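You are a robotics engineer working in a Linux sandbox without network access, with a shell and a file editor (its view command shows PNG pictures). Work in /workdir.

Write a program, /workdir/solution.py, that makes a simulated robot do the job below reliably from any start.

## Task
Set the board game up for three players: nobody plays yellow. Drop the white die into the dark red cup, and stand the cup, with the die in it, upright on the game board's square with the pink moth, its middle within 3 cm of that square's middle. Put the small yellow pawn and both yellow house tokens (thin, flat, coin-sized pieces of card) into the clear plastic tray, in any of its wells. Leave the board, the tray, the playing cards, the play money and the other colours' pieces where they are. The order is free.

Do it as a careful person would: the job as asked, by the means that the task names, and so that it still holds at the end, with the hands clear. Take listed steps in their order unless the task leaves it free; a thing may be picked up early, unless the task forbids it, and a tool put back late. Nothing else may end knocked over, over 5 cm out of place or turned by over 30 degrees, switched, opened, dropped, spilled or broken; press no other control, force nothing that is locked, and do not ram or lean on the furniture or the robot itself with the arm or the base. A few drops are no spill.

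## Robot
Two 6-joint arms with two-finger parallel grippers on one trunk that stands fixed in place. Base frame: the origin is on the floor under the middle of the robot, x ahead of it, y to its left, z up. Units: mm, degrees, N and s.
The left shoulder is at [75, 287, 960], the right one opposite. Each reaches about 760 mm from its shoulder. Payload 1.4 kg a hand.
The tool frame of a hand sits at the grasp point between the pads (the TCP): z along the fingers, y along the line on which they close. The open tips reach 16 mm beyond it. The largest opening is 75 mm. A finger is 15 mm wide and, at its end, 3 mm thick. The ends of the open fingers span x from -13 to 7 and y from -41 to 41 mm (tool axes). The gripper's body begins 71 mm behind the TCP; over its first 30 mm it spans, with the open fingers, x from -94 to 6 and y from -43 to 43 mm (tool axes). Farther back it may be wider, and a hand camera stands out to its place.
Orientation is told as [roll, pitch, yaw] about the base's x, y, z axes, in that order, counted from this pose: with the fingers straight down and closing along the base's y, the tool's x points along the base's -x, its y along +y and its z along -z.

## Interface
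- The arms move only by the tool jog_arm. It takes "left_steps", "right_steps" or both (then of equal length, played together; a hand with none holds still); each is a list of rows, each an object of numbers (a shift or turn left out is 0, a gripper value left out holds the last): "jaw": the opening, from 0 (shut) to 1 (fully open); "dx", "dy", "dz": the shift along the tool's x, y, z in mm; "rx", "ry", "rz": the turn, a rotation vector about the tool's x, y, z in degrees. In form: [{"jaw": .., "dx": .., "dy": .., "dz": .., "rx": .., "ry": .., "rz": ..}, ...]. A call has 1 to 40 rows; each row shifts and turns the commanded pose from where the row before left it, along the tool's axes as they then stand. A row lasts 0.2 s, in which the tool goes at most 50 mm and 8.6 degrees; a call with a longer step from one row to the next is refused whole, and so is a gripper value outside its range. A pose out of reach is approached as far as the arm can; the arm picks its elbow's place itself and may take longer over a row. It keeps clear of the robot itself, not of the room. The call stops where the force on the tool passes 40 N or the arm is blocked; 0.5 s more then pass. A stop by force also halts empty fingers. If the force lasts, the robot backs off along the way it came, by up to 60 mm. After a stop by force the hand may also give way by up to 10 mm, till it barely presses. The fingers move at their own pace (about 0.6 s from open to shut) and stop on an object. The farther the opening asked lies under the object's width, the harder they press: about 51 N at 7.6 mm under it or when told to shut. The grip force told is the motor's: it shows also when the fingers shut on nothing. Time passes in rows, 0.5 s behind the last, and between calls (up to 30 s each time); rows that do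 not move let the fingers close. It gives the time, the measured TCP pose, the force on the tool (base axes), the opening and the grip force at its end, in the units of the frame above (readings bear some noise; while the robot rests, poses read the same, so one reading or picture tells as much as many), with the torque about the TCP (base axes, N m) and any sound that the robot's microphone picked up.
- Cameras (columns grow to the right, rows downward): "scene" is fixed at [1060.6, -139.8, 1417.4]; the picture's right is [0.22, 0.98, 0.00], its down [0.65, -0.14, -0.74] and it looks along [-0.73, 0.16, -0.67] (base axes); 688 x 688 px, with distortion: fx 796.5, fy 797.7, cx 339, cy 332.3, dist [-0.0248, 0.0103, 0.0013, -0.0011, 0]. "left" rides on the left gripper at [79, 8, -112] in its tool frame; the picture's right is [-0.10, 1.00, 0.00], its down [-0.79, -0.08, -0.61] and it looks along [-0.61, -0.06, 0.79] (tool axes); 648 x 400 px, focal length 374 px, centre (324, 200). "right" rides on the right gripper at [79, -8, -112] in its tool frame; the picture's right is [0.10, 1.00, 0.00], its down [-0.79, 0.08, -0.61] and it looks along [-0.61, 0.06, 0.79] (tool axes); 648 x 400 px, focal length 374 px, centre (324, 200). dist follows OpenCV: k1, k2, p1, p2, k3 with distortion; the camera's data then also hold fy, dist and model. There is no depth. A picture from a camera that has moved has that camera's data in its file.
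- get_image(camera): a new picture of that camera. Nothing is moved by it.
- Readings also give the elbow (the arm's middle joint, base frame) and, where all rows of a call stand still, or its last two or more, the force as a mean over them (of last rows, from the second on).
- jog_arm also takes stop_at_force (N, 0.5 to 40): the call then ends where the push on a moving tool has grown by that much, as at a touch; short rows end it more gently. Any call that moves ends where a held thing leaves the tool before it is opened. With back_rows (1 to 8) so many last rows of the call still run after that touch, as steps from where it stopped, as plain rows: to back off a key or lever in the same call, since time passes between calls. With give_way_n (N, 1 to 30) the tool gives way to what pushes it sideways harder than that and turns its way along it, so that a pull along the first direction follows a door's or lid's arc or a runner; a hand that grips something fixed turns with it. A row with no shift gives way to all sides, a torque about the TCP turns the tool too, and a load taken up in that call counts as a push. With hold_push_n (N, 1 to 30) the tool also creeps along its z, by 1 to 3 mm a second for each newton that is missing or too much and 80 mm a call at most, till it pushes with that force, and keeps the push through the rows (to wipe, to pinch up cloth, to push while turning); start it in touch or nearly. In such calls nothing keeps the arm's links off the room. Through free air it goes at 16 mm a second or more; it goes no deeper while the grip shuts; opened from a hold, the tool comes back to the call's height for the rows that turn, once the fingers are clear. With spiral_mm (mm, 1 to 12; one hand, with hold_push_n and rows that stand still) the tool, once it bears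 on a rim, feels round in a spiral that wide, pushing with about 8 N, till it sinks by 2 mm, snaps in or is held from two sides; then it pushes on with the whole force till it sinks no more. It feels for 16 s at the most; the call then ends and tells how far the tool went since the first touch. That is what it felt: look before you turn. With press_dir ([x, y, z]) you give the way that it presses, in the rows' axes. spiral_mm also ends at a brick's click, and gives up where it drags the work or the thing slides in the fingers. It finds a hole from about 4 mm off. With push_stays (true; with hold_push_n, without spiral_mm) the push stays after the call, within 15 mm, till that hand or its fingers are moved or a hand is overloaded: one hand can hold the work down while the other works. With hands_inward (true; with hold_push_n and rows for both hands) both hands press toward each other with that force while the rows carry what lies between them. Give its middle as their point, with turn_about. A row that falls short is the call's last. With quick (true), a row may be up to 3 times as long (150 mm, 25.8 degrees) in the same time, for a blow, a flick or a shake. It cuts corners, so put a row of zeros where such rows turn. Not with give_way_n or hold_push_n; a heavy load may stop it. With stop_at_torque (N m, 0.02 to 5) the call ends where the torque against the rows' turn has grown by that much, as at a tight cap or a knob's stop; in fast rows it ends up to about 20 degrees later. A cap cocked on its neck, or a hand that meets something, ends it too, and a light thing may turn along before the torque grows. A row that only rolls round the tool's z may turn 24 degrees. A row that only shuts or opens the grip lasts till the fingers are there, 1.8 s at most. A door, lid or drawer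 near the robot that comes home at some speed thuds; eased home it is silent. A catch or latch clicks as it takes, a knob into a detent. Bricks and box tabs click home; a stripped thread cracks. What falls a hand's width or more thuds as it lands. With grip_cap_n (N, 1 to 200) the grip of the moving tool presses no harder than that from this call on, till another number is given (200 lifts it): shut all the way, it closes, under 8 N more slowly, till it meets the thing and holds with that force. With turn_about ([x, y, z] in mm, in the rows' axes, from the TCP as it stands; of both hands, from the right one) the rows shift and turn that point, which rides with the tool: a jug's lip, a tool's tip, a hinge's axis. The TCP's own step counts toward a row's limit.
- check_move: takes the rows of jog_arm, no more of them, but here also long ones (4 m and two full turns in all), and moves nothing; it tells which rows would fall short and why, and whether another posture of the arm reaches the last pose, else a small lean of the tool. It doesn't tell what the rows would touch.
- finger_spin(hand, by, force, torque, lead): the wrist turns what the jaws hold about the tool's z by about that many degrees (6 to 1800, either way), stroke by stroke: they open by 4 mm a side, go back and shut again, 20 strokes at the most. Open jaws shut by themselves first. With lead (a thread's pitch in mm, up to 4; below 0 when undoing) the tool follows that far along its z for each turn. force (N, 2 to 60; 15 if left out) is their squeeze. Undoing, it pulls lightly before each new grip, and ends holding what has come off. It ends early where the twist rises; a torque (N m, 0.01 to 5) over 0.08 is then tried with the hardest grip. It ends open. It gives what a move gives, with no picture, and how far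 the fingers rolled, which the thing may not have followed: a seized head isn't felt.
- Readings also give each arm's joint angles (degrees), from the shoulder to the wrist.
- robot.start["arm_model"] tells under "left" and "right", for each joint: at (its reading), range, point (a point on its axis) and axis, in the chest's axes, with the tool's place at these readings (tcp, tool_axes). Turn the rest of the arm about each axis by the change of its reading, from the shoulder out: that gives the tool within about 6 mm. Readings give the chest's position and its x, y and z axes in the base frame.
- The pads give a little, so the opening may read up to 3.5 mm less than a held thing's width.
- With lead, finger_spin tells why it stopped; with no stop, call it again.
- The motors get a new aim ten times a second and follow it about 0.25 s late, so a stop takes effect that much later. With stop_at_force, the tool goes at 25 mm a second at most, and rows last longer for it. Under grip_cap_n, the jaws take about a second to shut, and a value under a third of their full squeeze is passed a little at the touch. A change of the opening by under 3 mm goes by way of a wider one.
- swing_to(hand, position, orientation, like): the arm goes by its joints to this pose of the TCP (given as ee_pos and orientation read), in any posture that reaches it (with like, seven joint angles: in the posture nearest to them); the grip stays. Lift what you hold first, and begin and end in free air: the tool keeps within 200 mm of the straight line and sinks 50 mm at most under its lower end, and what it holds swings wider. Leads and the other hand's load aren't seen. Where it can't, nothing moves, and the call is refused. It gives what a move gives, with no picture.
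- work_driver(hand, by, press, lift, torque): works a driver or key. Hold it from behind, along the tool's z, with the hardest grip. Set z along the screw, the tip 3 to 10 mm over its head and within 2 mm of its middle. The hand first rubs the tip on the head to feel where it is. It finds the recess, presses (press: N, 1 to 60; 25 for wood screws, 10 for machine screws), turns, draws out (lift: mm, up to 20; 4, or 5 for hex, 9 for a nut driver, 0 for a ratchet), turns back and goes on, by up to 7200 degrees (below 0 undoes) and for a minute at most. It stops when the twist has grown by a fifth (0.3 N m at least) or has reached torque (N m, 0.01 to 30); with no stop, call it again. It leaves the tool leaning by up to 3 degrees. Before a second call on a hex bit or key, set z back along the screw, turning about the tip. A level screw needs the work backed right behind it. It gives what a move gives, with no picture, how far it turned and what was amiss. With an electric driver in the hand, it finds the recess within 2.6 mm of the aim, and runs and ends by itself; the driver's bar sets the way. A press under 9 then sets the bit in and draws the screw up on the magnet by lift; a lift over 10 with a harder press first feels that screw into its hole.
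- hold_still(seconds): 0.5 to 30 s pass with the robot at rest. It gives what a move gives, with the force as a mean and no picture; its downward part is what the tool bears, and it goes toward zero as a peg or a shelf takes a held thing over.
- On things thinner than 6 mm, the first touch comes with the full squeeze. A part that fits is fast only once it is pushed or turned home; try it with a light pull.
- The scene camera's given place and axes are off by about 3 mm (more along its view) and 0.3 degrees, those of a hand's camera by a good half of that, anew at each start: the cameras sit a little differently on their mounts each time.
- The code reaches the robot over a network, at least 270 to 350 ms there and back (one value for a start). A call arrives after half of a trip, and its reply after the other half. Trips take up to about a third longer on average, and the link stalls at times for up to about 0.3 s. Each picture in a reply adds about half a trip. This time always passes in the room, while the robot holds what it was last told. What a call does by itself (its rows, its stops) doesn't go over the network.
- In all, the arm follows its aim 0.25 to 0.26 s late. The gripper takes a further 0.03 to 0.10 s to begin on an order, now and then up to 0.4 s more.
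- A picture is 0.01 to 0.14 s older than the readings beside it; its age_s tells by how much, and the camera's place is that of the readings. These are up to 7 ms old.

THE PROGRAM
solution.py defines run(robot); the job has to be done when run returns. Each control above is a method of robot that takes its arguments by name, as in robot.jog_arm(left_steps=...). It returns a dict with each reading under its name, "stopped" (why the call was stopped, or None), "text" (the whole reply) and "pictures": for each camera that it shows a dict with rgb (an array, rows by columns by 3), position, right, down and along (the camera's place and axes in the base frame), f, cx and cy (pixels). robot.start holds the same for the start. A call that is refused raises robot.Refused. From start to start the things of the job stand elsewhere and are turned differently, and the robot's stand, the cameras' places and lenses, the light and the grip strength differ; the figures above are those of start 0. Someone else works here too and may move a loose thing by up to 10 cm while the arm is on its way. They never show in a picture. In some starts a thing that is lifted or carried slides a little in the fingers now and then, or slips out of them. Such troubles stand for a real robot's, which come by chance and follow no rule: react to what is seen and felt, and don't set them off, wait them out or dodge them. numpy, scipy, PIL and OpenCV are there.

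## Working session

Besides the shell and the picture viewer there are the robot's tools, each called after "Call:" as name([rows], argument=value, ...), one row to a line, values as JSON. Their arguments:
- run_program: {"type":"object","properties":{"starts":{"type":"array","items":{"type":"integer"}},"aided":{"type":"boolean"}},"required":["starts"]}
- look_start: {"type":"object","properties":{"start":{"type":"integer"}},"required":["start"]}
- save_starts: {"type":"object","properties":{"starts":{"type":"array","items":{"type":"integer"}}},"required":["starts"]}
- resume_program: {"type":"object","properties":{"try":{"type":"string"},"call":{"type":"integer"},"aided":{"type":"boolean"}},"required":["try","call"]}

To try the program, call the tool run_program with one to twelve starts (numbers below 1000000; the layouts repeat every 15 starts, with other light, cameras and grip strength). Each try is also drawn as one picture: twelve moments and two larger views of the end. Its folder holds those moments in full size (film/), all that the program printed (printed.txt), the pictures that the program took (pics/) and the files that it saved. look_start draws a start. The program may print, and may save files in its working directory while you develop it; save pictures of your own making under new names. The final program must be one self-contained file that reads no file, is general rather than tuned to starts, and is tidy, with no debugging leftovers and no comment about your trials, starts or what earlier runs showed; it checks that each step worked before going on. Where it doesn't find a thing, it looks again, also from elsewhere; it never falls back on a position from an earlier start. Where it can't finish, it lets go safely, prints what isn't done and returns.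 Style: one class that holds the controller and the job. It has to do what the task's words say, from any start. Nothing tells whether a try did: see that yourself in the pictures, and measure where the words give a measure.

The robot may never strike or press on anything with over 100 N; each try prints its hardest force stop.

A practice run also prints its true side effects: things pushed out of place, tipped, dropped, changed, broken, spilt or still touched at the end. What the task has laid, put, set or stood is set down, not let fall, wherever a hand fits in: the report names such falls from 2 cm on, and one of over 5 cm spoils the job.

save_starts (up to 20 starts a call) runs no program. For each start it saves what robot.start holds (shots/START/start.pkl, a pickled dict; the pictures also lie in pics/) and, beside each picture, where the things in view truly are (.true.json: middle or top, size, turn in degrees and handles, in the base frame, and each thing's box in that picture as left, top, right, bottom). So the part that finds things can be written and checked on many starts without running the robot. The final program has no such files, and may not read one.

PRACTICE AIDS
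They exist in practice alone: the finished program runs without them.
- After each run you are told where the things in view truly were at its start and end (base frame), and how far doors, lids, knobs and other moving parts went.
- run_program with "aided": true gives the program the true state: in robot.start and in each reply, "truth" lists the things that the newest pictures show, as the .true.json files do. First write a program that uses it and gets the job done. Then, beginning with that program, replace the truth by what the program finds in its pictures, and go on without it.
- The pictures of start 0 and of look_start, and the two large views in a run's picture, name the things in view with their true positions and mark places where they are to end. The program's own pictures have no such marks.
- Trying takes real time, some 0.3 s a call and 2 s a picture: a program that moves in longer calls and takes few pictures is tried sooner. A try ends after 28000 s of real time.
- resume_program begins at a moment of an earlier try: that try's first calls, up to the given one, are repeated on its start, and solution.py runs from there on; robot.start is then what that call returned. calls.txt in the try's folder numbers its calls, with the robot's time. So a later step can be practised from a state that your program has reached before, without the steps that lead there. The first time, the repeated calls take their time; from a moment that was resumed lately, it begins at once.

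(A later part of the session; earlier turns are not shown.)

```bash
cd /workdir && cat src/30_kinds.py; sed -n 1,330p src/40_ctrl.py
```

```text
# ---------------------------------------------------------------- the kinds of things

def kind_of_thing(find, sure, seen_at, noise, half, radius, top):
    """A kind's finder, the score that an unexpected find needs, the height at which it is seen,
    how well it is located from half a metre away, and its room: a rounded box up to its top."""
    return SimpleNamespace(find=find, sure=sure, seen_at=seen_at, noise=noise, half=half, radius=radius, top=top)


def grip_of_thing(opening, force, widths, over, holds, pitch=0, pitch_cost=0.6, shut=0):
    """The opening to come down with, the squeeze, the openings that mean that it is held, the
    height at which the tips clear it, the ways to hold it (the hand's turn against the thing,
    the point along the thing's x, a cost), the best pitch, the cost of each degree off it, and
    the opening to shut to."""
    return SimpleNamespace(opening=opening, force=force, widths=widths, over=over, holds=holds,
                           pitch=pitch, pitch_cost=pitch_cost, shut=shut)


UPENDED = "upended token"
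KINDS = {
    "cup": kind_of_thing(find_cups, 0.6, CUP_HEIGHT / 2, 3.5, (0, 0), CUP_RIM_RADIUS, CUP_HEIGHT),
    "moth": kind_of_thing(find_moths, 0.35, 1.0, 3.0, (0, 0), 20.0, -np.inf),
    "tray": kind_of_thing(find_trays, 0.55, TRAY_HEIGHT, 3.0, TRAY_HALF, 0.0, TRAY_HEIGHT),
    "token": kind_of_thing(find_tokens, 0.42, 1.0, 0.8, (0, 0), TOKEN_RADIUS, 1.0),
    "pawn": kind_of_thing(find_pawns, 0.7, PAWN_AXIS_HEIGHT, 1.5, (8, 0), 6.5, 13.0),
    "die": kind_of_thing(find_dice, 0.78, DIE_SIDE, 1.2, (5, 5), 2.0, DIE_SIDE),
    UPENDED: kind_of_thing(find_upended_tokens, 0.0, TOKEN_RADIUS, 4.0, (0, 0), TOKEN_RADIUS, 2 * TOKEN_RADIUS),
}
LARGE_KINDS = ("cup", "moth", "tray")
FOR_THE_TRAY = {"token": 2, "pawn": 1}
BORDER_NOISE = {"stripe": 0.7, "edge": 1.2}

ALL_ROUND = [(angle, 0, 0) for angle in range(0, 360, 15)]
ALONG_THE_EDGE = [(angle, 0, 8 * heading(angle)[1] ** 2) for angle, _, _ in ALL_ROUND]
GRIPS = {
    # By its rim. The fingers stop just under its width, so that a miss does not squeeze it upright.
    "token": grip_of_thing(38, 18, (17.8, 23), 13, ALONG_THE_EDGE, pitch_cost=2, shut=15),
    # By its faces it is too thin to show in the opening; a look into the tray tells whether it came along.
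    UPENDED: grip_of_thing(46, 12, (-5, 23), 26, ALONG_THE_EDGE),
    # End to end, or across the rim of its foot: squeezed on its cone, the pawn shoots out.
    "pawn": grip_of_thing(42, 10, (8, 29), 17, [(90, 0, 0), (270, 0, 0), (0, -11, 6), (180, -11, 6)]),
    "die": grip_of_thing(34, 15, (8, 20), 17, ALL_ROUND[::6], pitch=-8),
    "cup": grip_of_thing(FULL_OPENING, 20, (50, 67), 36, ALL_ROUND, pitch=-18),
}
SEATING_DEPTH = 20.0                    # commanded under the table to press with about 12 N
SEATING_TORQUE = 0.13                   # N m; more than this, and only one fingertip bears
HELD_RIM = (-9.0, 0.0, -14.0)           # the middle of the held cup's rim in tool axes


class BoardGameSetter:
    """The controller and the job.

    The hands and the scene camera truly lie somewhat off their readings.  One Kalman
    filter holds these errors together with the places of the things and of the table's
    borders; every picture updates it, and all poses are planned as true poses.
    """

    def __init__(self, robot):
        self.robot = robot
        self.reading = robot.start
        self.command = {hand: self.read_pose(hand) for hand in HANDS}
        self.state, self.covariance = np.zeros(0), np.zeros((0, 0))
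        self.error_slots = {"scene": self.add_unknowns([0.3] * 3 + [3.5] * 3)}
        for hand in HANDS:
            self.error_slots[hand] = self.add_unknowns(
                [1.4] * 6 + [0.6] * 3 + [3, 3, 2] + [1.5] * 6 + HAND_PLAY)
        self.borders = {kind: self.add_unknowns([500, 0.2]) for kind in BORDER_NOISE}
        self.things = []
        self.mirages = []           # what only the scene camera saw and a close look did not
        self.board = None           # the board's print as the scene camera saw it when the moth was found
        self.looks = 0
        self.busy = None            # the hand that is out of its parking place
        self.load = None
        self.die_released = False
        self.die_in_cup = False

    # ------------------------------------------------------------ estimation

    def add_unknowns(self, spreads, values=0.0):
        slots = np.arange(len(spreads)) + len(self.state)
        self.state = np.pad(self.state, (0, len(spreads)))
        self.covariance = np.pad(self.covariance, (0, len(spreads)))
        self.state[slots] = values
        self.covariance[slots, slots] = np.square(spreads)
        return slots

    def surprise(self, rows, miss, noise):
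        """How many standard deviations a measurement lies off its prediction."""
        spread = rows @ self.covariance @ rows.T + noise ** 2 * np.eye(len(miss))
        return np.sqrt(miss @ np.linalg.solve(spread, miss))

    def absorb(self, rows, miss, noise):
        spread = rows @ self.covariance @ rows.T + noise ** 2 * np.eye(len(miss))
        gain = self.covariance @ rows.T @ np.linalg.inv(spread)
        self.state = self.state + gain @ miss
        self.covariance = self.covariance - gain @ spread @ gain.T

    def read_pose(self, hand):
        return np.r_[self.reading[hand + "_ee_pos"], self.reading[hand + "_orientation"]].astype(float)

    def error_basis(self, camera):
        """Maps the filter's state to the present turn and shift error of a camera or hand."""
        basis = np.zeros((6, len(self.state)))
        if camera == "scene":
            basis[:, self.error_slots[camera]] = np.eye(6)
        else:
            x, y = (self.read_pose(camera)[:2] - [430, 0]) / 200
            axes = joint_axes(self.robot.start["arm_model"][camera], self.reading[camera + "_joint angles"])
            joints, shift = np.vstack([axes.T, np.zeros((3, 6))]), np.eye(6)[:, 3:]
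            basis[:, self.error_slots[camera]] = np.hstack([joints, np.eye(6), x * shift, y * shift, np.eye(6)])
        return basis

    def error(self, camera):
        return self.error_basis(camera) @ self.state

    def true_pose(self, hand):
        return disturbed(self.read_pose(hand), self.error(hand))

    def corrected(self, shot):
        return moved(shot.view, shot.pivot, self.error(shot.camera))

    def sighting(self, shot, ray, z):
        """Where a ray (camera axes) meets the plane z, and how that depends on the state."""
        view = self.corrected(shot)
        ray = view.axes @ ray
        point = view.place + ray * (z - view.place[2]) / ray[2]
        motion = np.hstack([np.radians(np.cross(np.eye(3), point - shot.pivot).T), np.eye(3)])
        onto_plane = np.column_stack([np.eye(2), -ray[:2] / ray[2]])
        return point[:2], onto_plane @ motion @ self.error_basis(shot.camera)

    # ------------------------------------------------------------ what lies where

    def add_thing(self, kind, xy):
        thing = SimpleNamespace(kind=kind, slots=self.add_unknowns([200, 200], xy), yaw=0.0,
                                score=0.0, seen_by=set(), last_look=0)
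        self.things.append(thing)
        return thing

    def forget(self, thing):
        """Forgets a thing; a tray that has moved has taken its contents along."""
        self.things = [other for other in self.things if other is not thing and not (
            other.kind in FOR_THE_TRAY and thing.kind == "tray" and self.inside(thing, self.place_of(other)))]

    def dismiss(self, thing):
        """Forgets a thing; if it is small and no hand has seen it, the scene camera is not believed again."""
        self.forget(thing)
        if thing.seen_by == {"scene"} and thing.kind not in LARGE_KINDS:
            self.mirages.append(thing)

    def unsettle(self, thing, spread):
        self.covariance[thing.slots, thing.slots] += spread ** 2

    def place_of(self, thing):
        return self.state[thing.slots]

    def border_x(self, kind, y):
        offset, slope = self.state[self.borders[kind]]
        return offset + slope * y

    def every(self, *kinds):
        return [thing for thing in self.things if thing.kind in kinds]

    def inside(self, tray, xy, margin=0):
        return (np.abs((xy - self.place_of(tray)) @ plane_turn(tray.yaw)) - margin < TRAY_HALF).all()

    def in_tray(self, xy, margin=0):
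        return any(self.inside(tray, xy, margin) for tray in self.every("tray"))

    def is_stowed(self, thing):
        return thing.kind in FOR_THE_TRAY and self.in_tray(self.place_of(thing))

    def all_stowed(self, kind):
        return sum(map(self.is_stowed, self.every(kind))) >= FOR_THE_TRAY.get(kind, np.inf)

    def loose(self, kind):
        """The known things of a kind, but for those that are already in the tray."""
        things = [thing for thing in self.every(kind) if not self.is_stowed(thing)]
        return things or (self.every(UPENDED) if kind == "token" else [])

    def known(self, kind, near=None):
        """The likeliest loose thing of a kind, or the one nearest to a place."""
        if not self.loose(kind):
            raise Setback(f"no {kind} is in sight")
        if near is None:
            return max(self.loose(kind), key=lambda thing: (len(thing.seen_by), thing.score))
        return min(self.loose(kind), key=lambda thing: distance(self.place_of(thing), near))

    def clearance(self, points, ignore=None):
        """The least gap between a set of points (or each of many sets) and the known things."""
        least = np.full(points.shape[:-2], np.inf)
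        for thing in self.things:
            if thing is ignore:
                continue
            kind = KINDS[thing.kind]
            local = (points[..., :2] - self.place_of(thing)) @ plane_turn(thing.yaw)
            gap = np.linalg.norm(np.maximum(np.abs(local) - kind.half, 0), axis=-1) - kind.radius
            for middle, half in WELLS if thing.kind == "tray" else []:
                gap = np.maximum(gap, (half - np.abs(local - middle)).min(-1))
            least = np.minimum(least, np.maximum(gap, points[..., 2] - TABLE_Z - kind.top).min(-1))
        return least

    # ------------------------------------------------------------ looking

    def shoot(self, camera):
        view = make_view(self.robot.get_image(camera=camera)["pictures"][camera])
        self.looks += 1
        if camera == "scene":
            return SimpleNamespace(camera=camera, view=view, pivot=view.place)
        pose = self.read_pose(camera)
        for solid in hand_solids(self.opening(camera)):
            hide(view, in_base(pose, solid))
        play = self.error_slots[camera][-6:]
        self.state[play] = 0
        self.covariance[play] = self.covariance[:, play] = 0
        self.covariance[play, play] = np.square(HAND_PLAY)
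        return SimpleNamespace(camera=camera, view=view, pivot=pose[:3])

    def note_borders(self, shot):
        for kind, slots in self.borders.items():
            view = self.corrected(shot)
            points = find_border(view, kind)
            for ray in [] if points is None else (at_height(points, TABLE_Z) - view.place) @ view.axes:
                (x, y), rows = self.sighting(shot, ray, TABLE_Z)
                rows = -rows[:1]
                rows[0, slots] = 1, y
                miss = np.array([x - self.border_x(kind, y)])
                if self.surprise(rows, miss, BORDER_NOISE[kind]) < 4:
                    self.absorb(rows, miss, BORDER_NOISE[kind])

    def is_print(self, kind, xy):
        """Whether a find is of a kind that the board's print mimics, and lies on the board."""
        return kind in ("die", UPENDED) and any(on_board(self.place_of(moth), xy, 8) for moth in self.every("moth"))

    def plausible(self, camera, kind, xy):
        """Whether a find lies on the table and is neither a known mirage nor something else."""
        others = [mirage for mirage in self.mirages if camera == "scene" and mirage.kind == kind]
        if (kind == UPENDED or (kind, camera) == ("die", "scene")) and self.in_tray(xy, 10):
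            return False
        if kind == UPENDED:
            others += self.every(*FOR_THE_TRAY)
        return xy[0] > self.border_x("edge", xy[1]) - 10 and not self.is_print(kind, xy) and all(
            distance(self.place_of(other), xy) > (25 if kind == UPENDED else 12) for other in others)

    def finds(self, shot, kind, area):
        view = self.corrected(shot)
        followed = (kind, shot.camera) == ("moth", "scene") and self.board and follow_moth(view, self.board)
        found = followed or KINDS[kind].find(view, area)
        return view, [find for find in found if self.plausible(shot.camera, kind, find.xy)]

    def note_things(self, shot, kind, area):
        """Enters what a picture shows of one kind of thing, and forgets what is gone."""
        view, finds = self.finds(shot, kind, area)
        seen, unseen = [], self.every(kind)
        for thing in unseen:
            self.unsettle(thing, 0.3)
        for found in finds:
            z = TABLE_Z + KINDS[kind].seen_at
            ray = (at_height(found.xy, z) - view.place) @ view.axes
            z += TRAY_FLOOR * (kind in FOR_THE_TRAY and self.in_tray(found.xy))
            noise = KINDS[kind].noise * np.clip(np.linalg.norm(ray) / 500, 0.5, 1.2)

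            def compare(known):
                xy, rows = self.sighting(shot, ray, z)
                rows = -rows
                rows[[0, 1], known.slots] = 1
                return rows, xy - self.place_of(known), noise

            thing = min(unseen, key=lambda known: self.surprise(*compare(known)), default=None)
            if thing is None or self.surprise(*compare(thing)) > 3.5:
                if found.score < KINDS[kind].sure:
                    continue
                thing = self.add_thing(kind, found.xy)
            seen.append(thing)
            unseen = [other for other in unseen if other is not thing]
            self.absorb(*compare(thing))
            if shot.camera != "scene" or thing.seen_by <= {"scene"} or kind == "tray":
                thing.yaw, thing.score = found.yaw, found.score
            thing.seen_by.add(shot.camera)
            thing.last_look = self.looks
        for thing in unseen:
            xy = self.place_of(thing)
            replaced = any(kind in LARGE_KINDS or distance(self.place_of(other), xy) < 14 for other in seen)
            if replaced or self.is_print(kind, xy):
                self.forget(thing)
            elif self.should_show(shot, thing):
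                (self.forget if shot.camera == "scene" else self.dismiss)(thing)

    def should_show(self, shot, thing):
        """Whether a picture would show a thing to be picked if that were still in its place."""
        if thing.kind not in GRIPS or self.is_stowed(thing):
            return False
        xy, kind = self.place_of(thing), KINDS[thing.kind]
        if shot.camera == "scene":
            fair = not self.busy and "scene" in thing.seen_by
        else:
            fair = not self.load and distance(xy, shot.pivot) < (50 if thing.kind == "cup" else 90)
        patch = top_view(self.corrected(shot), around(xy, max(kind.radius, 16)), TABLE_Z + kind.top, 2.0)
        return fair and patch.seen.all()

    def look(self, camera, kinds=None):
        """Takes a picture and enters what it shows; the hands leave the tray to the scene camera."""
        shot = self.shoot(camera)
        self.note_borders(shot)
        shot.view.stripe_x = self.border_x("stripe", 0)
        area = WORK_AREA if camera == "scene" else around(shot.pivot, 220)
        for kind in kinds or [kind for kind in KINDS if camera == "scene" or kind != "tray"]:
            self.note_things(shot, kind, area)
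            for thing in self.every(kind):
                if kind == "cup":
                    hide(self.corrected(shot), cup_outline(self.place_of(thing)))
                elif kind == "moth" and camera == "scene":
                    self.board = self.board or board_marks(self.corrected(shot), self.place_of(thing))
                    hide(self.corrected(shot), at_height(self.place_of(thing) + BOARD_CORNERS, TABLE_Z))

    def search(self, kind):
        """Unless a thing of a kind is known, the hands look for it along the table."""
        for x, pitch in ((0, 0), (70, -18)):
            for y in (10, 190, -170, 370, -330, 500):
                if self.loose(kind) or self.all_stowed(kind):
                    return
                hand = "left" if y > 0 else "right"
                self.travel(hand, np.array([self.border_x("edge", y) + x, y, SEARCH_Z, 0, pitch, 0]), FULL_OPENING)
                self.look(hand, ["tray"] if kind == "tray" else None)

    # ------------------------------------------------------------ moving

    def opening(self, hand):
        return self.reading[hand + "_width"]

    def jog(self, hand, commands, opening=None, stride=30.0, rest=1, **options):
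        """Takes the commanded pose through some poses, in straight lines."""
        path = [self.command[hand]]
        for pose in commands:
            change = pose - path[-1]
            count = max(np.linalg.norm(change[:3]) / stride, np.abs(change[3:]).sum() / 7, 1)
            path += list(np.linspace(path[-1], pose, int(np.ceil(count)) + 1)[1:])
        path += [path[-1]] * rest
        rows = []
        for start, end in zip(path, path[1:]):
            back = tool_axes(start).T
            twist = Rotation.from_matrix(back @ tool_axes(end)).as_rotvec(degrees=True)
            step = np.r_[back @ (end - start)[:3], twist]
            rows.append(dict(zip(("dx", "dy", "dz", "rx", "ry", "rz"), step.tolist())))
        if opening is not None:
            rows[0]["jaw"] = float(np.clip(opening / FULL_OPENING, 0, 1))
        for first in range(0, len(rows), 40):
            self.reading = self.robot.jog_arm(**{hand + "_steps": rows[first:first + 40]}, **options)
            trouble = self.reading["stopped"] or next((key for key in self.reading if "out of reach" in key), None)
            if trouble:
                self.command[hand] = self.read_pose(hand)
                raise Setback(f"a move ended early: {trouble}")
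        self.command[hand] = path[-1]

    def go(self, hand, *poses, **options):
        """A free move through true poses; it ends some millimetres off."""
        self.jog(hand, [disturbed(pose, -self.error(hand)) for pose in poses], **options)

    def steer(self, hand, pose, stride):
        """A short move to a true pose that also makes up for the arm's present lag."""
        self.jog(hand, [self.command[hand] + pose - self.true_pose(hand)], stride=stride)

    def grip(self, hand, opening, **options):
        self.jog(hand, [self.command[hand]], opening, rest=5, **options)

    def rise(self, hand, z):
        pose = self.true_pose(hand)
        if pose[2] < z - SAG:
            self.go(hand, at_least(pose, z + SAG), stride=15, rest=0)

    def travel(self, hand, pose, opening=None):
        """Takes a hand to a pose by a way above all things, the other hand being parked."""
        if self.busy != hand:
            self.withdraw()
        self.busy = hand
        self.rise(hand, TRAVEL_Z)
        self.go(hand, at_least(pose, TRAVEL_Z), opening=opening, rest=int(pose[2] >= TRAVEL_Z))
        if pose[2] < TRAVEL_Z:
```

```bash
cd /workdir && sed -n 330,700p src/40_ctrl.py
```

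```text
        if pose[2] < TRAVEL_Z:
            self.go(hand, pose, stride=15)

    def lag(self, hand):
        """How far a hand stands above its command; the soft arm presses with a third of a N per mm."""
        return self.read_pose(hand)[2] - self.command[hand][2]

    def lower(self, hand, pose, over):
        """The last stretch down, slowly; tells whether the hand got there."""
        self.steer(hand, raised(pose, over), stride=6)
        for _ in range(4):
            self.steer(hand, pose, stride=5)
            if self.true_pose(hand)[2] < pose[2] + 3 or self.lag(hand) > 14:
                break
        return self.true_pose(hand)[2] < pose[2] + 7

    def touch_down(self, hand):
        """Sinks in small steps until the hand no longer follows."""
        for _ in range(5):
            height = self.read_pose(hand)[2]
            self.jog(hand, [raised(self.command[hand], -5)], stride=5)
            if height - self.read_pose(hand)[2] < 2.2 and self.lag(hand) > 10:
                return

    def seat_tips(self, hand):
        """Presses a hand on the table, rolls it until both fingertips bear, and eases off so that they can slide."""
        lag = self.lag(hand)
        self.jog(hand, [pressing(hand, raised(self.command[hand], lag), lag + SEATING_DEPTH)], stride=8)
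        sides = set()
        for _ in range(4):
            torque = tool_axes(self.read_pose(hand))[:, 0] @ self.reading[hand + "_wrist_torque"]
            if abs(torque) < SEATING_TORQUE or len(sides) > 1:
                break
            sides.add(np.sign(torque))
            self.jog(hand, [self.command[hand] - [0, 0, 0, np.sign(torque) / len(sides), 0, 0]], rest=2)
        self.jog(hand, [pressing(hand, self.command[hand], -SEATING_DEPTH - 2)], stride=8)

    def park(self, hand):
        pose = PARK[hand]
        self.reading = self.robot.swing_to(hand=hand, position=pose[:3].tolist(), orientation=pose[3:].tolist())
        self.command[hand] = pose

    def withdraw(self):
        """Takes the busy hand up and back to its parking place."""
        if self.busy:
            with suppress(Setback):
                self.rise(self.busy, TRAVEL_Z)
                self.jog(self.busy, [PARK[self.busy]], stride=45, rest=0)
            self.park(self.busy)
            self.busy = None

    # ------------------------------------------------------------ planning

    def ranked(self, hands, poses, costs, opening, ignore=None):
        """Yields hand and pose for the poses that are in reach and clear of things, the best first."""
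        poses, costs = np.array(poses), np.array(costs, float)
        options = []
        for hand in hands:
            effort = strain(hand, poses)
            reached = np.flatnonzero(effort < 1)
            if not len(reached):
                continue
            gap = self.clearance(in_base(poses[reached], hand_points(opening)), ignore)
            yaw, change_of_hands = (self.command[hand][5], 0) if hand == self.busy else (0, 4)
            cost = costs[reached] + 2 * np.maximum(12 - gap, 0) + 80 * np.maximum(effort[reached] - 0.88, 0) \
                + 0.04 * np.abs(poses[reached, 5] - yaw) + change_of_hands
            options += [(cost[i], hand, poses[reached[i]]) for i in np.flatnonzero(gap > 1)]
        for _, hand, pose in sorted(options, key=lambda option: option[0]):
            yield hand, pose

    def best(self, *choices):
        for option in self.ranked(*choices):
            return option
        raise Setback("no clear pose is in reach")

    def plan_grasp(self, thing, plan_release):
        """The best grasp from which the same hand can go on to let the thing go."""
        grip = GRIPS[thing.kind]
        poses, costs = [], []
        for angle, along, cost in grip.holds:
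            xy, yaw = self.place_of(thing) + along * heading(thing.yaw), wrapped(thing.yaw + angle)
            for pitch in (0, -6, -12, -18, -24, -32):
                if thing.kind == "cup":
                    pose = pose_with(HELD_RIM, at_height(xy, TABLE_Z + CUP_HEIGHT), (0, pitch, yaw))
                elif thing.kind == "token":
                    # The middle of the pads' ends; of leaning pads only the low corner reaches a token.
                    pose = touching_pose((min(-4 - pitch / 2, 2.5), 0, TIP), xy, (0, pitch, yaw))
                else:
                    pose = touching_pose((-2, 0, TIP - 5), xy, (0, pitch, yaw))
                tips = in_base(pose, [(0, side * grip.opening / 2, TIP) for side in (-1, 1)])
                overhang = max(self.border_x("edge", xy[1]) + 8 - tips[:, 0].min(), 0)
                poses.append(pose)
                costs.append(cost + grip.pitch_cost * abs(pitch - grip.pitch)
                             + overhang * (3 if thing.kind == "token" else 0.3))
        dead_ends = set()
        for hand, pose in self.ranked(HANDS, poses, costs, grip.opening, thing):
            if (hand, pose[4]) not in dead_ends:
                with suppress(Setback):
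                    plan_release(hand, pose)
                    return hand, pose
                dead_ends.add((hand, pose[4]))
        self.dismiss(thing)
        raise Setback(f"no hand can take the {thing.kind} to its place")

    def plan_in_cup(self, hand, _grasp):
        """The fingers' wedge stands upright in the cup's mouth."""
        mouth = at_height(self.place_of(self.known("cup")), TABLE_Z + CUP_HEIGHT)
        leans = [(0, pitch, yaw) for pitch in (-18, -24, -30) for yaw in range(-120, 121, 15)]
        poses = [pose_with((-8, 0, -6), mouth, lean) for lean in leans]
        return self.best([hand], poses, [-lean[1] for lean in leans], DIE_SIDE, self.known("cup"))[1]

    def plan_on_moth(self, hand, grasp):
        """The cup keeps the pitch that it was taken with, and so stays upright."""
        foot = at_height(self.place_of(self.known("moth")), TABLE_Z + 1)
        cup_foot = HELD_RIM + tool_axes(grasp).T @ (0, 0, -CUP_HEIGHT)
        poses = [pose_with(cup_foot, foot, (0, grasp[4], yaw)) for yaw in range(-120, 121, 15)]
        cup = next(iter(self.every("cup")), None)
        return self.best([hand], poses, np.zeros(len(poses)), FULL_OPENING, cup)[1]

    def plan_in_tray(self, hand, _grasp):
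        """A free spot on a well's floor, rather over the grey table, where yellow things show."""
        tray = self.known("tray")
        spots = np.array([np.add(middle, (x, y)) for middle, half in WELLS
                          for x in np.arange(20 - half[0], half[0] - 19, 10.5)
                          for y in np.arange(20 - half[1], half[1] - 19, 12.5)])
        spots = self.place_of(tray) + spots @ plane_turn(tray.yaw).T
        room = self.clearance(at_height(spots, TABLE_Z)[:, None])
        on_stripe = spots[:, 0] > self.border_x("stripe", spots[:, 1]) - 20
        spot_costs = 1.5 * np.maximum(30 - room, 0) + 15 * on_stripe
        poses, costs = [], []
        for pitch in (0, -10, -20, -30):
            for yaw in range(-90, 91, 30):
                # Just clear of the floor, since the light tray slides at a touch.
                low = raised(touching_pose((0, 0, TIP), (0, 0), (0, pitch, yaw)), TRAY_FLOOR + 4 - pitch / 8)
                poses += list(low + np.pad(spots, ((0, 0), (0, 4))))
                costs += list(spot_costs - 0.3 * pitch)
        return self.best([hand], poses, costs, 30)[1]

    # ------------------------------------------------------------ picking and placing

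    def close_in(self, thing, plan_release):
        """Brings a hand to just above a thing, looking again at each stage of the way."""
        for _ in range(4):
            hand, pose = self.plan_grasp(thing, plan_release)
            for close in (False, True):
                grip = GRIPS[thing.kind]
                self.travel(hand, raised(pose, grip.over + 16) if close else lookout(pose), grip.opening)
                self.look(hand)
                thing, aimed = self.known(thing.kind, self.place_of(thing)), pose
                new_hand, pose = self.plan_grasp(thing, plan_release)
                if new_hand != hand or thing.last_look != self.looks or distance(pose, aimed) > 40:
                    break
            else:
                if distance(pose, aimed) < 12 and np.abs(pose - aimed)[3:].max() < 16:
                    return hand, pose, thing
        raise Setback(f"the {thing.kind} does not show from close by")

    def holding(self):
        least, most = GRIPS[self.load.kind].widths
        return least < self.opening(self.load.hand) < most

    def pick(self, kind, plan_release):
        hand, pose, thing = self.close_in(self.known(kind), plan_release)
        grip = GRIPS[thing.kind]
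        self.unsettle(thing, 10)
        if not self.lower(hand, pose, grip.over):
            raise Setback(f"the fingers did not get down beside the {kind}")
        if kind != "cup":
            self.touch_down(hand)
        self.load = SimpleNamespace(kind=thing.kind, hand=hand, grasp=pose, taken_at=self.true_pose(hand))
        self.forget(thing)
        if thing.kind == "token":
            self.seat_tips(hand)
        self.grip(hand, grip.shut, grip_cap_n=grip.force)
        self.check_load()
        self.go(hand, self.load.taken_at, raised(self.load.taken_at, 15 + SAG), stride=8)
        self.check_load()

    def carry(self, pose, least_lift):
        """Takes the load to above a pose, as low as the things on the way allow."""
        hand, start = self.load.hand, self.true_pose(self.load.hand)
        points = hand_points(self.opening(hand) + 10)
        if self.load.kind == "cup":
            grasp = self.load.grasp
            outline = cup_outline(in_base(grasp, HELD_RIM)[0, :2])
            points = np.vstack([points, (outline - grasp[:3]) @ tool_axes(grasp)])
        for z in np.arange(pose[2] + least_lift, TRAVEL_Z + 40, 3):
            way = at_least(np.linspace(start, pose, 20), z)
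            if self.clearance(in_base(way, points)).min() > 12:
                break
        self.rise(hand, z)
        self.go(hand, way[-1], stride=20)

    def check_load(self):
        if not self.holding():
            raise Setback(f"the {self.load.kind} is not in the fingers")

    def release(self):
        """Opens just enough to let go, and draws the fingers straight up."""
        load, self.load = self.load, None
        self.grip(load.hand, FULL_OPENING if load.kind == "cup" else self.opening(load.hand) + 10)
        self.go(load.hand, raised(self.true_pose(load.hand), GRIPS[load.kind].over + 30), stride=8)

    def let_go_safely(self):
        """Puts what a hand may still hold back where it was taken."""
        if not self.load:
            return
        self.die_in_cup = self.die_in_cup and self.load.kind != "cup"
        with suppress(Setback, self.robot.Refused):
            self.reading = self.robot.hold_still(seconds=1.0)
            if self.holding():
                pose = raised(self.load.taken_at, 2)
                self.carry(pose, 15)
                self.lower(self.load.hand, pose, 10)
        with suppress(Setback, self.robot.Refused):
            self.release()

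    def bring(self, plan_release, kind, least_lift, cameras):
        """Carries the load over its target, and on if that turns out to have moved."""
        for _ in range(4):
            aimed = plan_release(self.load.hand, self.load.grasp)
            place = self.place_of(self.known(kind))
            self.carry(aimed, least_lift)
            self.check_load()
            for camera in cameras:
                self.look(camera, [kind])
                if self.known(kind).last_look == self.looks:
                    break
            shift = self.place_of(self.known(kind)) - place
            if np.linalg.norm(shift) < 8:
                return aimed + np.r_[shift, 0, 0, 0, 0]
        raise Setback(f"the {kind} does not stay in one place")

    # ------------------------------------------------------------ the job

    def drop_die(self):
        self.search("moth")
        self.search("cup")
        if self.die_released and self.peek_into_cup():
            return
        self.search("die")
        if self.loose("die"):
            self.pick("die", self.plan_in_cup)
            self.die_released = False
            hand = self.load.hand
            pose = self.bring(self.plan_in_cup, "cup", 42, [hand, "scene"])
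            if self.known("cup").last_look != self.looks or not self.lower(hand, pose, 30):
                raise Setback("the fingers did not find the cup's mouth")
            self.check_load()
            self.release()
            self.die_released = True
            self.unsettle(self.known("cup"), 5)
        if not self.peek_into_cup():
            raise Setback("the die does not show in the cup")

    def peek_into_cup(self):
        """Looks down into the cup, from up to three sides; notes and tells whether the die shows."""
        xy = self.place_of(self.known("cup"))
        sight = np.add(CAMERA, 250 * turn([0, -20, 0])[:, 2])
        leans = [(0, pitch, yaw) for pitch in (8, 4, 0) for yaw in range(-120, 121, 15)]
        poses = [pose_with(sight, at_height(xy, TABLE_Z), lean) for lean in leans]
        yaws = []
        for hand, pose in self.ranked(HANDS, poses, [-lean[1] for lean in leans], FULL_OPENING):
            if not self.die_in_cup and len(yaws) < 3 and all(abs(pose[5] - yaw) >= 45 for yaw in yaws):
                yaws.append(pose[5])
                with suppress(Setback):
                    self.travel(hand, pose, FULL_OPENING)
                self.die_in_cup = shows_die_in_cup(self.corrected(self.shoot(hand)), xy)
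        return self.die_in_cup

    def stand_cup(self):
        self.search("moth")
        self.search("cup")
        if self.cup_is_on_moth():
            return
        self.pick("cup", self.plan_on_moth)
        pose = self.bring(self.plan_on_moth, "moth", 18, ["scene"])
        self.lower(self.load.hand, raised(pose, self.load.taken_at[2] - self.load.grasp[2]), 8)
        self.touch_down(self.load.hand)
        self.check_load()
        self.release()

    def stow(self, kind):
        self.search("tray")
        self.search(kind)
        if self.all_stowed(kind):
            return
        self.pick(kind, self.plan_in_tray)
        hand = self.load.hand
        pose = self.bring(self.plan_in_tray, "tray", 24, ["scene"])
        if not self.lower(hand, pose, 14):
            raise Setback("the fingers did not get down to the tray's floor")
        self.check_load()
        self.release()
        self.look(hand)

    def cup_is_on_moth(self):
        return any(distance(self.place_of(cup), self.place_of(moth)) < 18
                   for cup in self.every("cup") for moth in self.every("moth"))

    def open_steps(self):
        """What is not yet done, and the step that does it."""
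        steps = [("the die is not in the cup", self.die_in_cup, self.drop_die),
                 ("the cup is not on the moth square", self.cup_is_on_moth(), self.stand_cup),
                 ("a yellow token is not in the tray", self.all_stowed("token"), partial(self.stow, "token")),
                 ("the yellow pawn is not in the tray", self.all_stowed("pawn"), partial(self.stow, "pawn"))]
        return {lack: step for lack, done, step in steps if not done}

    def set_up(self):
        """Works through the open steps; one that fails three times makes way for the others."""
        for hand in HANDS:
            self.park(hand)
        tries = Counter()
        while True:
            self.withdraw()
            self.look("scene")
            steps = self.open_steps()
            lack = min(steps, key=lambda lack: tries[lack] // 3, default=None)
            if lack is None or tries[lack] >= 9:
                break
            tries[lack] += 1
            try:
                steps[lack]()
            except (Setback, self.robot.Refused) as trouble:
                print(f"Setback: {trouble}.")
                self.let_go_safely()
        print("Not done: " + "; ".join(steps) + "." if steps else "The game is set up for three players.")


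def run(robot):
    BoardGameSetter(robot).set_up()
```

```bash
cd /workdir && cat vw.py rp.py lg.py build.sh src_dev.py; python vw.py 031_start132 2 3 17 36
```

```text
import sys,pickle,cv2,numpy as np
from mont import mont
L=pickle.load(open(f'runs/{sys.argv[1]}/log.pkl','rb'))
ims=[]
for a in sys.argv[2:]:
    im=L[int(a)-1]['pic']['rgb'].copy()
    if im.shape[0]>400: im=im[250:650,20:668].copy()
    im=(255*(im/255.)**.75).astype(np.uint8)
    cv2.putText(im,a,(5,25),0,.8,(255,255,0),2); ims.append(im)
mont(ims,3 if len(ims)>4 else 2,'v/m.png',0.8 if len(ims)>4 else 1)
from data import *
import re,lib
class Fake:
    class Refused(Exception): pass
    def __init__(s,run):
        s.start=pickle.load(open('shots/0/start.pkl','rb')); s.L=load(run); s.i=0
        s.poses={int(m[1]):np.array(m[2].split(),float) for l in open(f'runs/{run}/dev.txt') for m in [re.match(r'\[(\d+) \w+ t=[\d.]+\] \[(.*)\]',l)] if m}
    def get_image(s,camera): return dict(pictures={camera:s.L[s.i-1]['pic']})
def replay(run,idx,hook=None):
    r=Fake(run); c=BoardGameSetter(r)
    for i in idx:
        r.i=i; cam=r.L[i-1]['cam']
        if cam!='scene':
            c.reading=dict(c.reading); p=r.poses[i]; c.reading[cam+'_ee_pos']=p[:3]; c.reading[cam+'_orientation']=p[3:]; c.reading[cam+'_width']=34
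        c.look(cam); print(i,cam,'edge',c.state[c.borders['edge']],'stripe',c.state[c.borders['stripe']],[(t.kind,c.place_of(t).round()) for t in c.things if t.last_look==c.looks])
    return c
if __name__=='__main__':
    old=BoardGameSetter.plausible
    def pl(s,cam,k,xy):
        r=old(s,cam,k,xy)
        if k=='die': print('  plausible',cam,xy,r)
        return r
    BoardGameSetter.plausible=pl
    replay('029_start115',[1,2])
import pickle,numpy as np,cv2
from lib import *
from mont import mont
np.set_printoptions(precision=2,suppress=True,linewidth=220)
def load(run): return pickle.load(open(f'runs/{run}/log.pkl','rb'))
def view_of(l):
    v=make_view(l['pic']); v.place=l['place']; v.axes=l['axes']; v.clear=l['clear'].copy(); return v
def crop(l,p,r=30,f=5):
    u=project(view_of(l),p).astype(int); im=np.pad(l['pic']['rgb'],((r,r),(r,r),(0,0)))
    u=np.clip(u,0,np.array(l['pic']['rgb'].shape[1::-1])-1)
    return cv2.resize((255*(im[u[1]:u[1]+2*r,u[0]:u[0]+2*r]/255.)**.75).astype(np.uint8),None,fx=f,fy=f,interpolation=cv2.INTER_CUBIC)
cd /workdir; cat src/*.py > lib.py
if [ "$1" = final ]; then cp lib.py solution.py; else cat lib.py src_dev.py > solution.py; fi


# ======== dev hooks
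import pickle, time
np.set_printoptions(precision=1,suppress=True,linewidth=220)
_NAMES=dict(token='yellow house token',pawn='yellow pawn',die='die',cup='dice cup',moth='pink moth square',tray='clear game tray')
class Dbg(BoardGameSetter):
    n=0; log=[]; truth={}
    def shoot(s,camera):
        g=s.robot.get_image(camera=camera); s.n+=1
        s.tr=g.get('truth')
        class R:
            def get_image(_,camera): return g
        real=s.robot; s.robot=R()
        try: shot=BoardGameSetter.shoot(s,camera)
        finally: s.robot=real
        v=s.corrected(shot)
        s.log.append(dict(cam=camera,pic=g['pictures'][camera],place=v.place,axes=v.axes,clear=v.clear.copy(),truth=s.tr,things=[(t.kind,s.place_of(t)) for t in s.things]))
        print(f'[{s.n} {camera} t={s.reading["clock"]}]', '' if camera=='scene' else s.true_pose(camera).round(0))
        return shot
    def look(s,camera,kinds=None):
        t0=time.process_time(); BoardGameSetter.look(s,camera,kinds); out=[]
        for t in s.things:
            if t.last_look==s.looks:
                e=''
                T=[q for q in (s.tr['things'] if isinstance(s.tr,dict) else s.tr or []) if q['name']==_NAMES.get(t.kind,'yellow house token')]
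                if T:
                    q=min(T,key=lambda q:distance(q.get('centre',q.get('top')),s.place_of(t))); e=f" e{s.place_of(t)-q.get('centre',q.get('top'))[:2]}"
                out.append(f"{t.kind}{s.place_of(t).round(0)}{'' if t.kind in('token','cup','moth') else round(t.yaw)} s{t.score:.2f}{e}")
        print('    ',' | '.join(out),'  unseen:',[t.kind for t in s.things if t.last_look!=s.looks],f'{time.process_time()-t0:.1f}s')
    def touch_down(s,hand):
        z=s.true_pose(hand); BoardGameSetter.touch_down(s,hand); print('  touch',(s.true_pose(hand)-z),'lag',round(s.lag(hand),1))
    def lower(s,hand,pose,over):
        r=BoardGameSetter.lower(s,hand,pose,over); print('  lower',hand,pose,'miss',s.true_pose(hand)-pose,'lag',s.read_pose(hand)-s.command[hand],r); return r
    def grip(s,hand,opening,**o):
        w=s.opening(hand); a=s.true_pose(hand); BoardGameSetter.grip(s,hand,opening,**o); print('  grip',hand,w,'->',s.opening(hand),'slide',(s.true_pose(hand)-a)[:2]@plane_turn(a[5]))
    def carry(s,pose,lift):
        h=s.load.hand; w=s.opening(h); BoardGameSetter.carry(s,pose,lift); print('  carried',s.load.kind,s.true_pose(h),'w',w,s.opening(h))
    def seat_tips(s,h):
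        a=s.true_pose(h); T=[]
        def jog(*A,**K):
            BoardGameSetter.jog(s,*A,**K); T.append(round(float(tool_axes(s.read_pose(h))[:,0]@s.reading[h+'_wrist_torque']),2))
        s.jog=jog
        try: BoardGameSetter.seat_tips(s,h)
        finally: del s.jog
        s.seated=s.true_pose(h); print('  seat',T,'roll',s.seated[3].round(1),'pitch',round(a[4]),'yaw',round(a[5]),'F',s.reading[h+'_wrist_force'])
    def pick(s,kind,plan):
        print('== pick',kind); return BoardGameSetter.pick(s,kind,plan)
    def peek_into_cup(s):
        r=BoardGameSetter.peek_into_cup(s); print('  peek',r); return r
def run(robot):
    import contextlib
    real=robot
    class Spy:
        def __getattr__(_,k): return getattr(real,k)
        def jog_arm(_,**k):
            r=real.jog_arm(**k)
            if r['stopped']: print('STOP',r['stopped'][:150])
            return r
    s=Dbg(Spy()); out=open('dev.txt','w')
    try:
        with contextlib.redirect_stdout(out): s.set_up()
    finally:
        out.close(); pickle.dump(s.log,open('log.pkl','wb'))
        print(''.join(l for l in open('dev.txt') if l.startswith(('Setback','Not done','The game','STOP'))))
```

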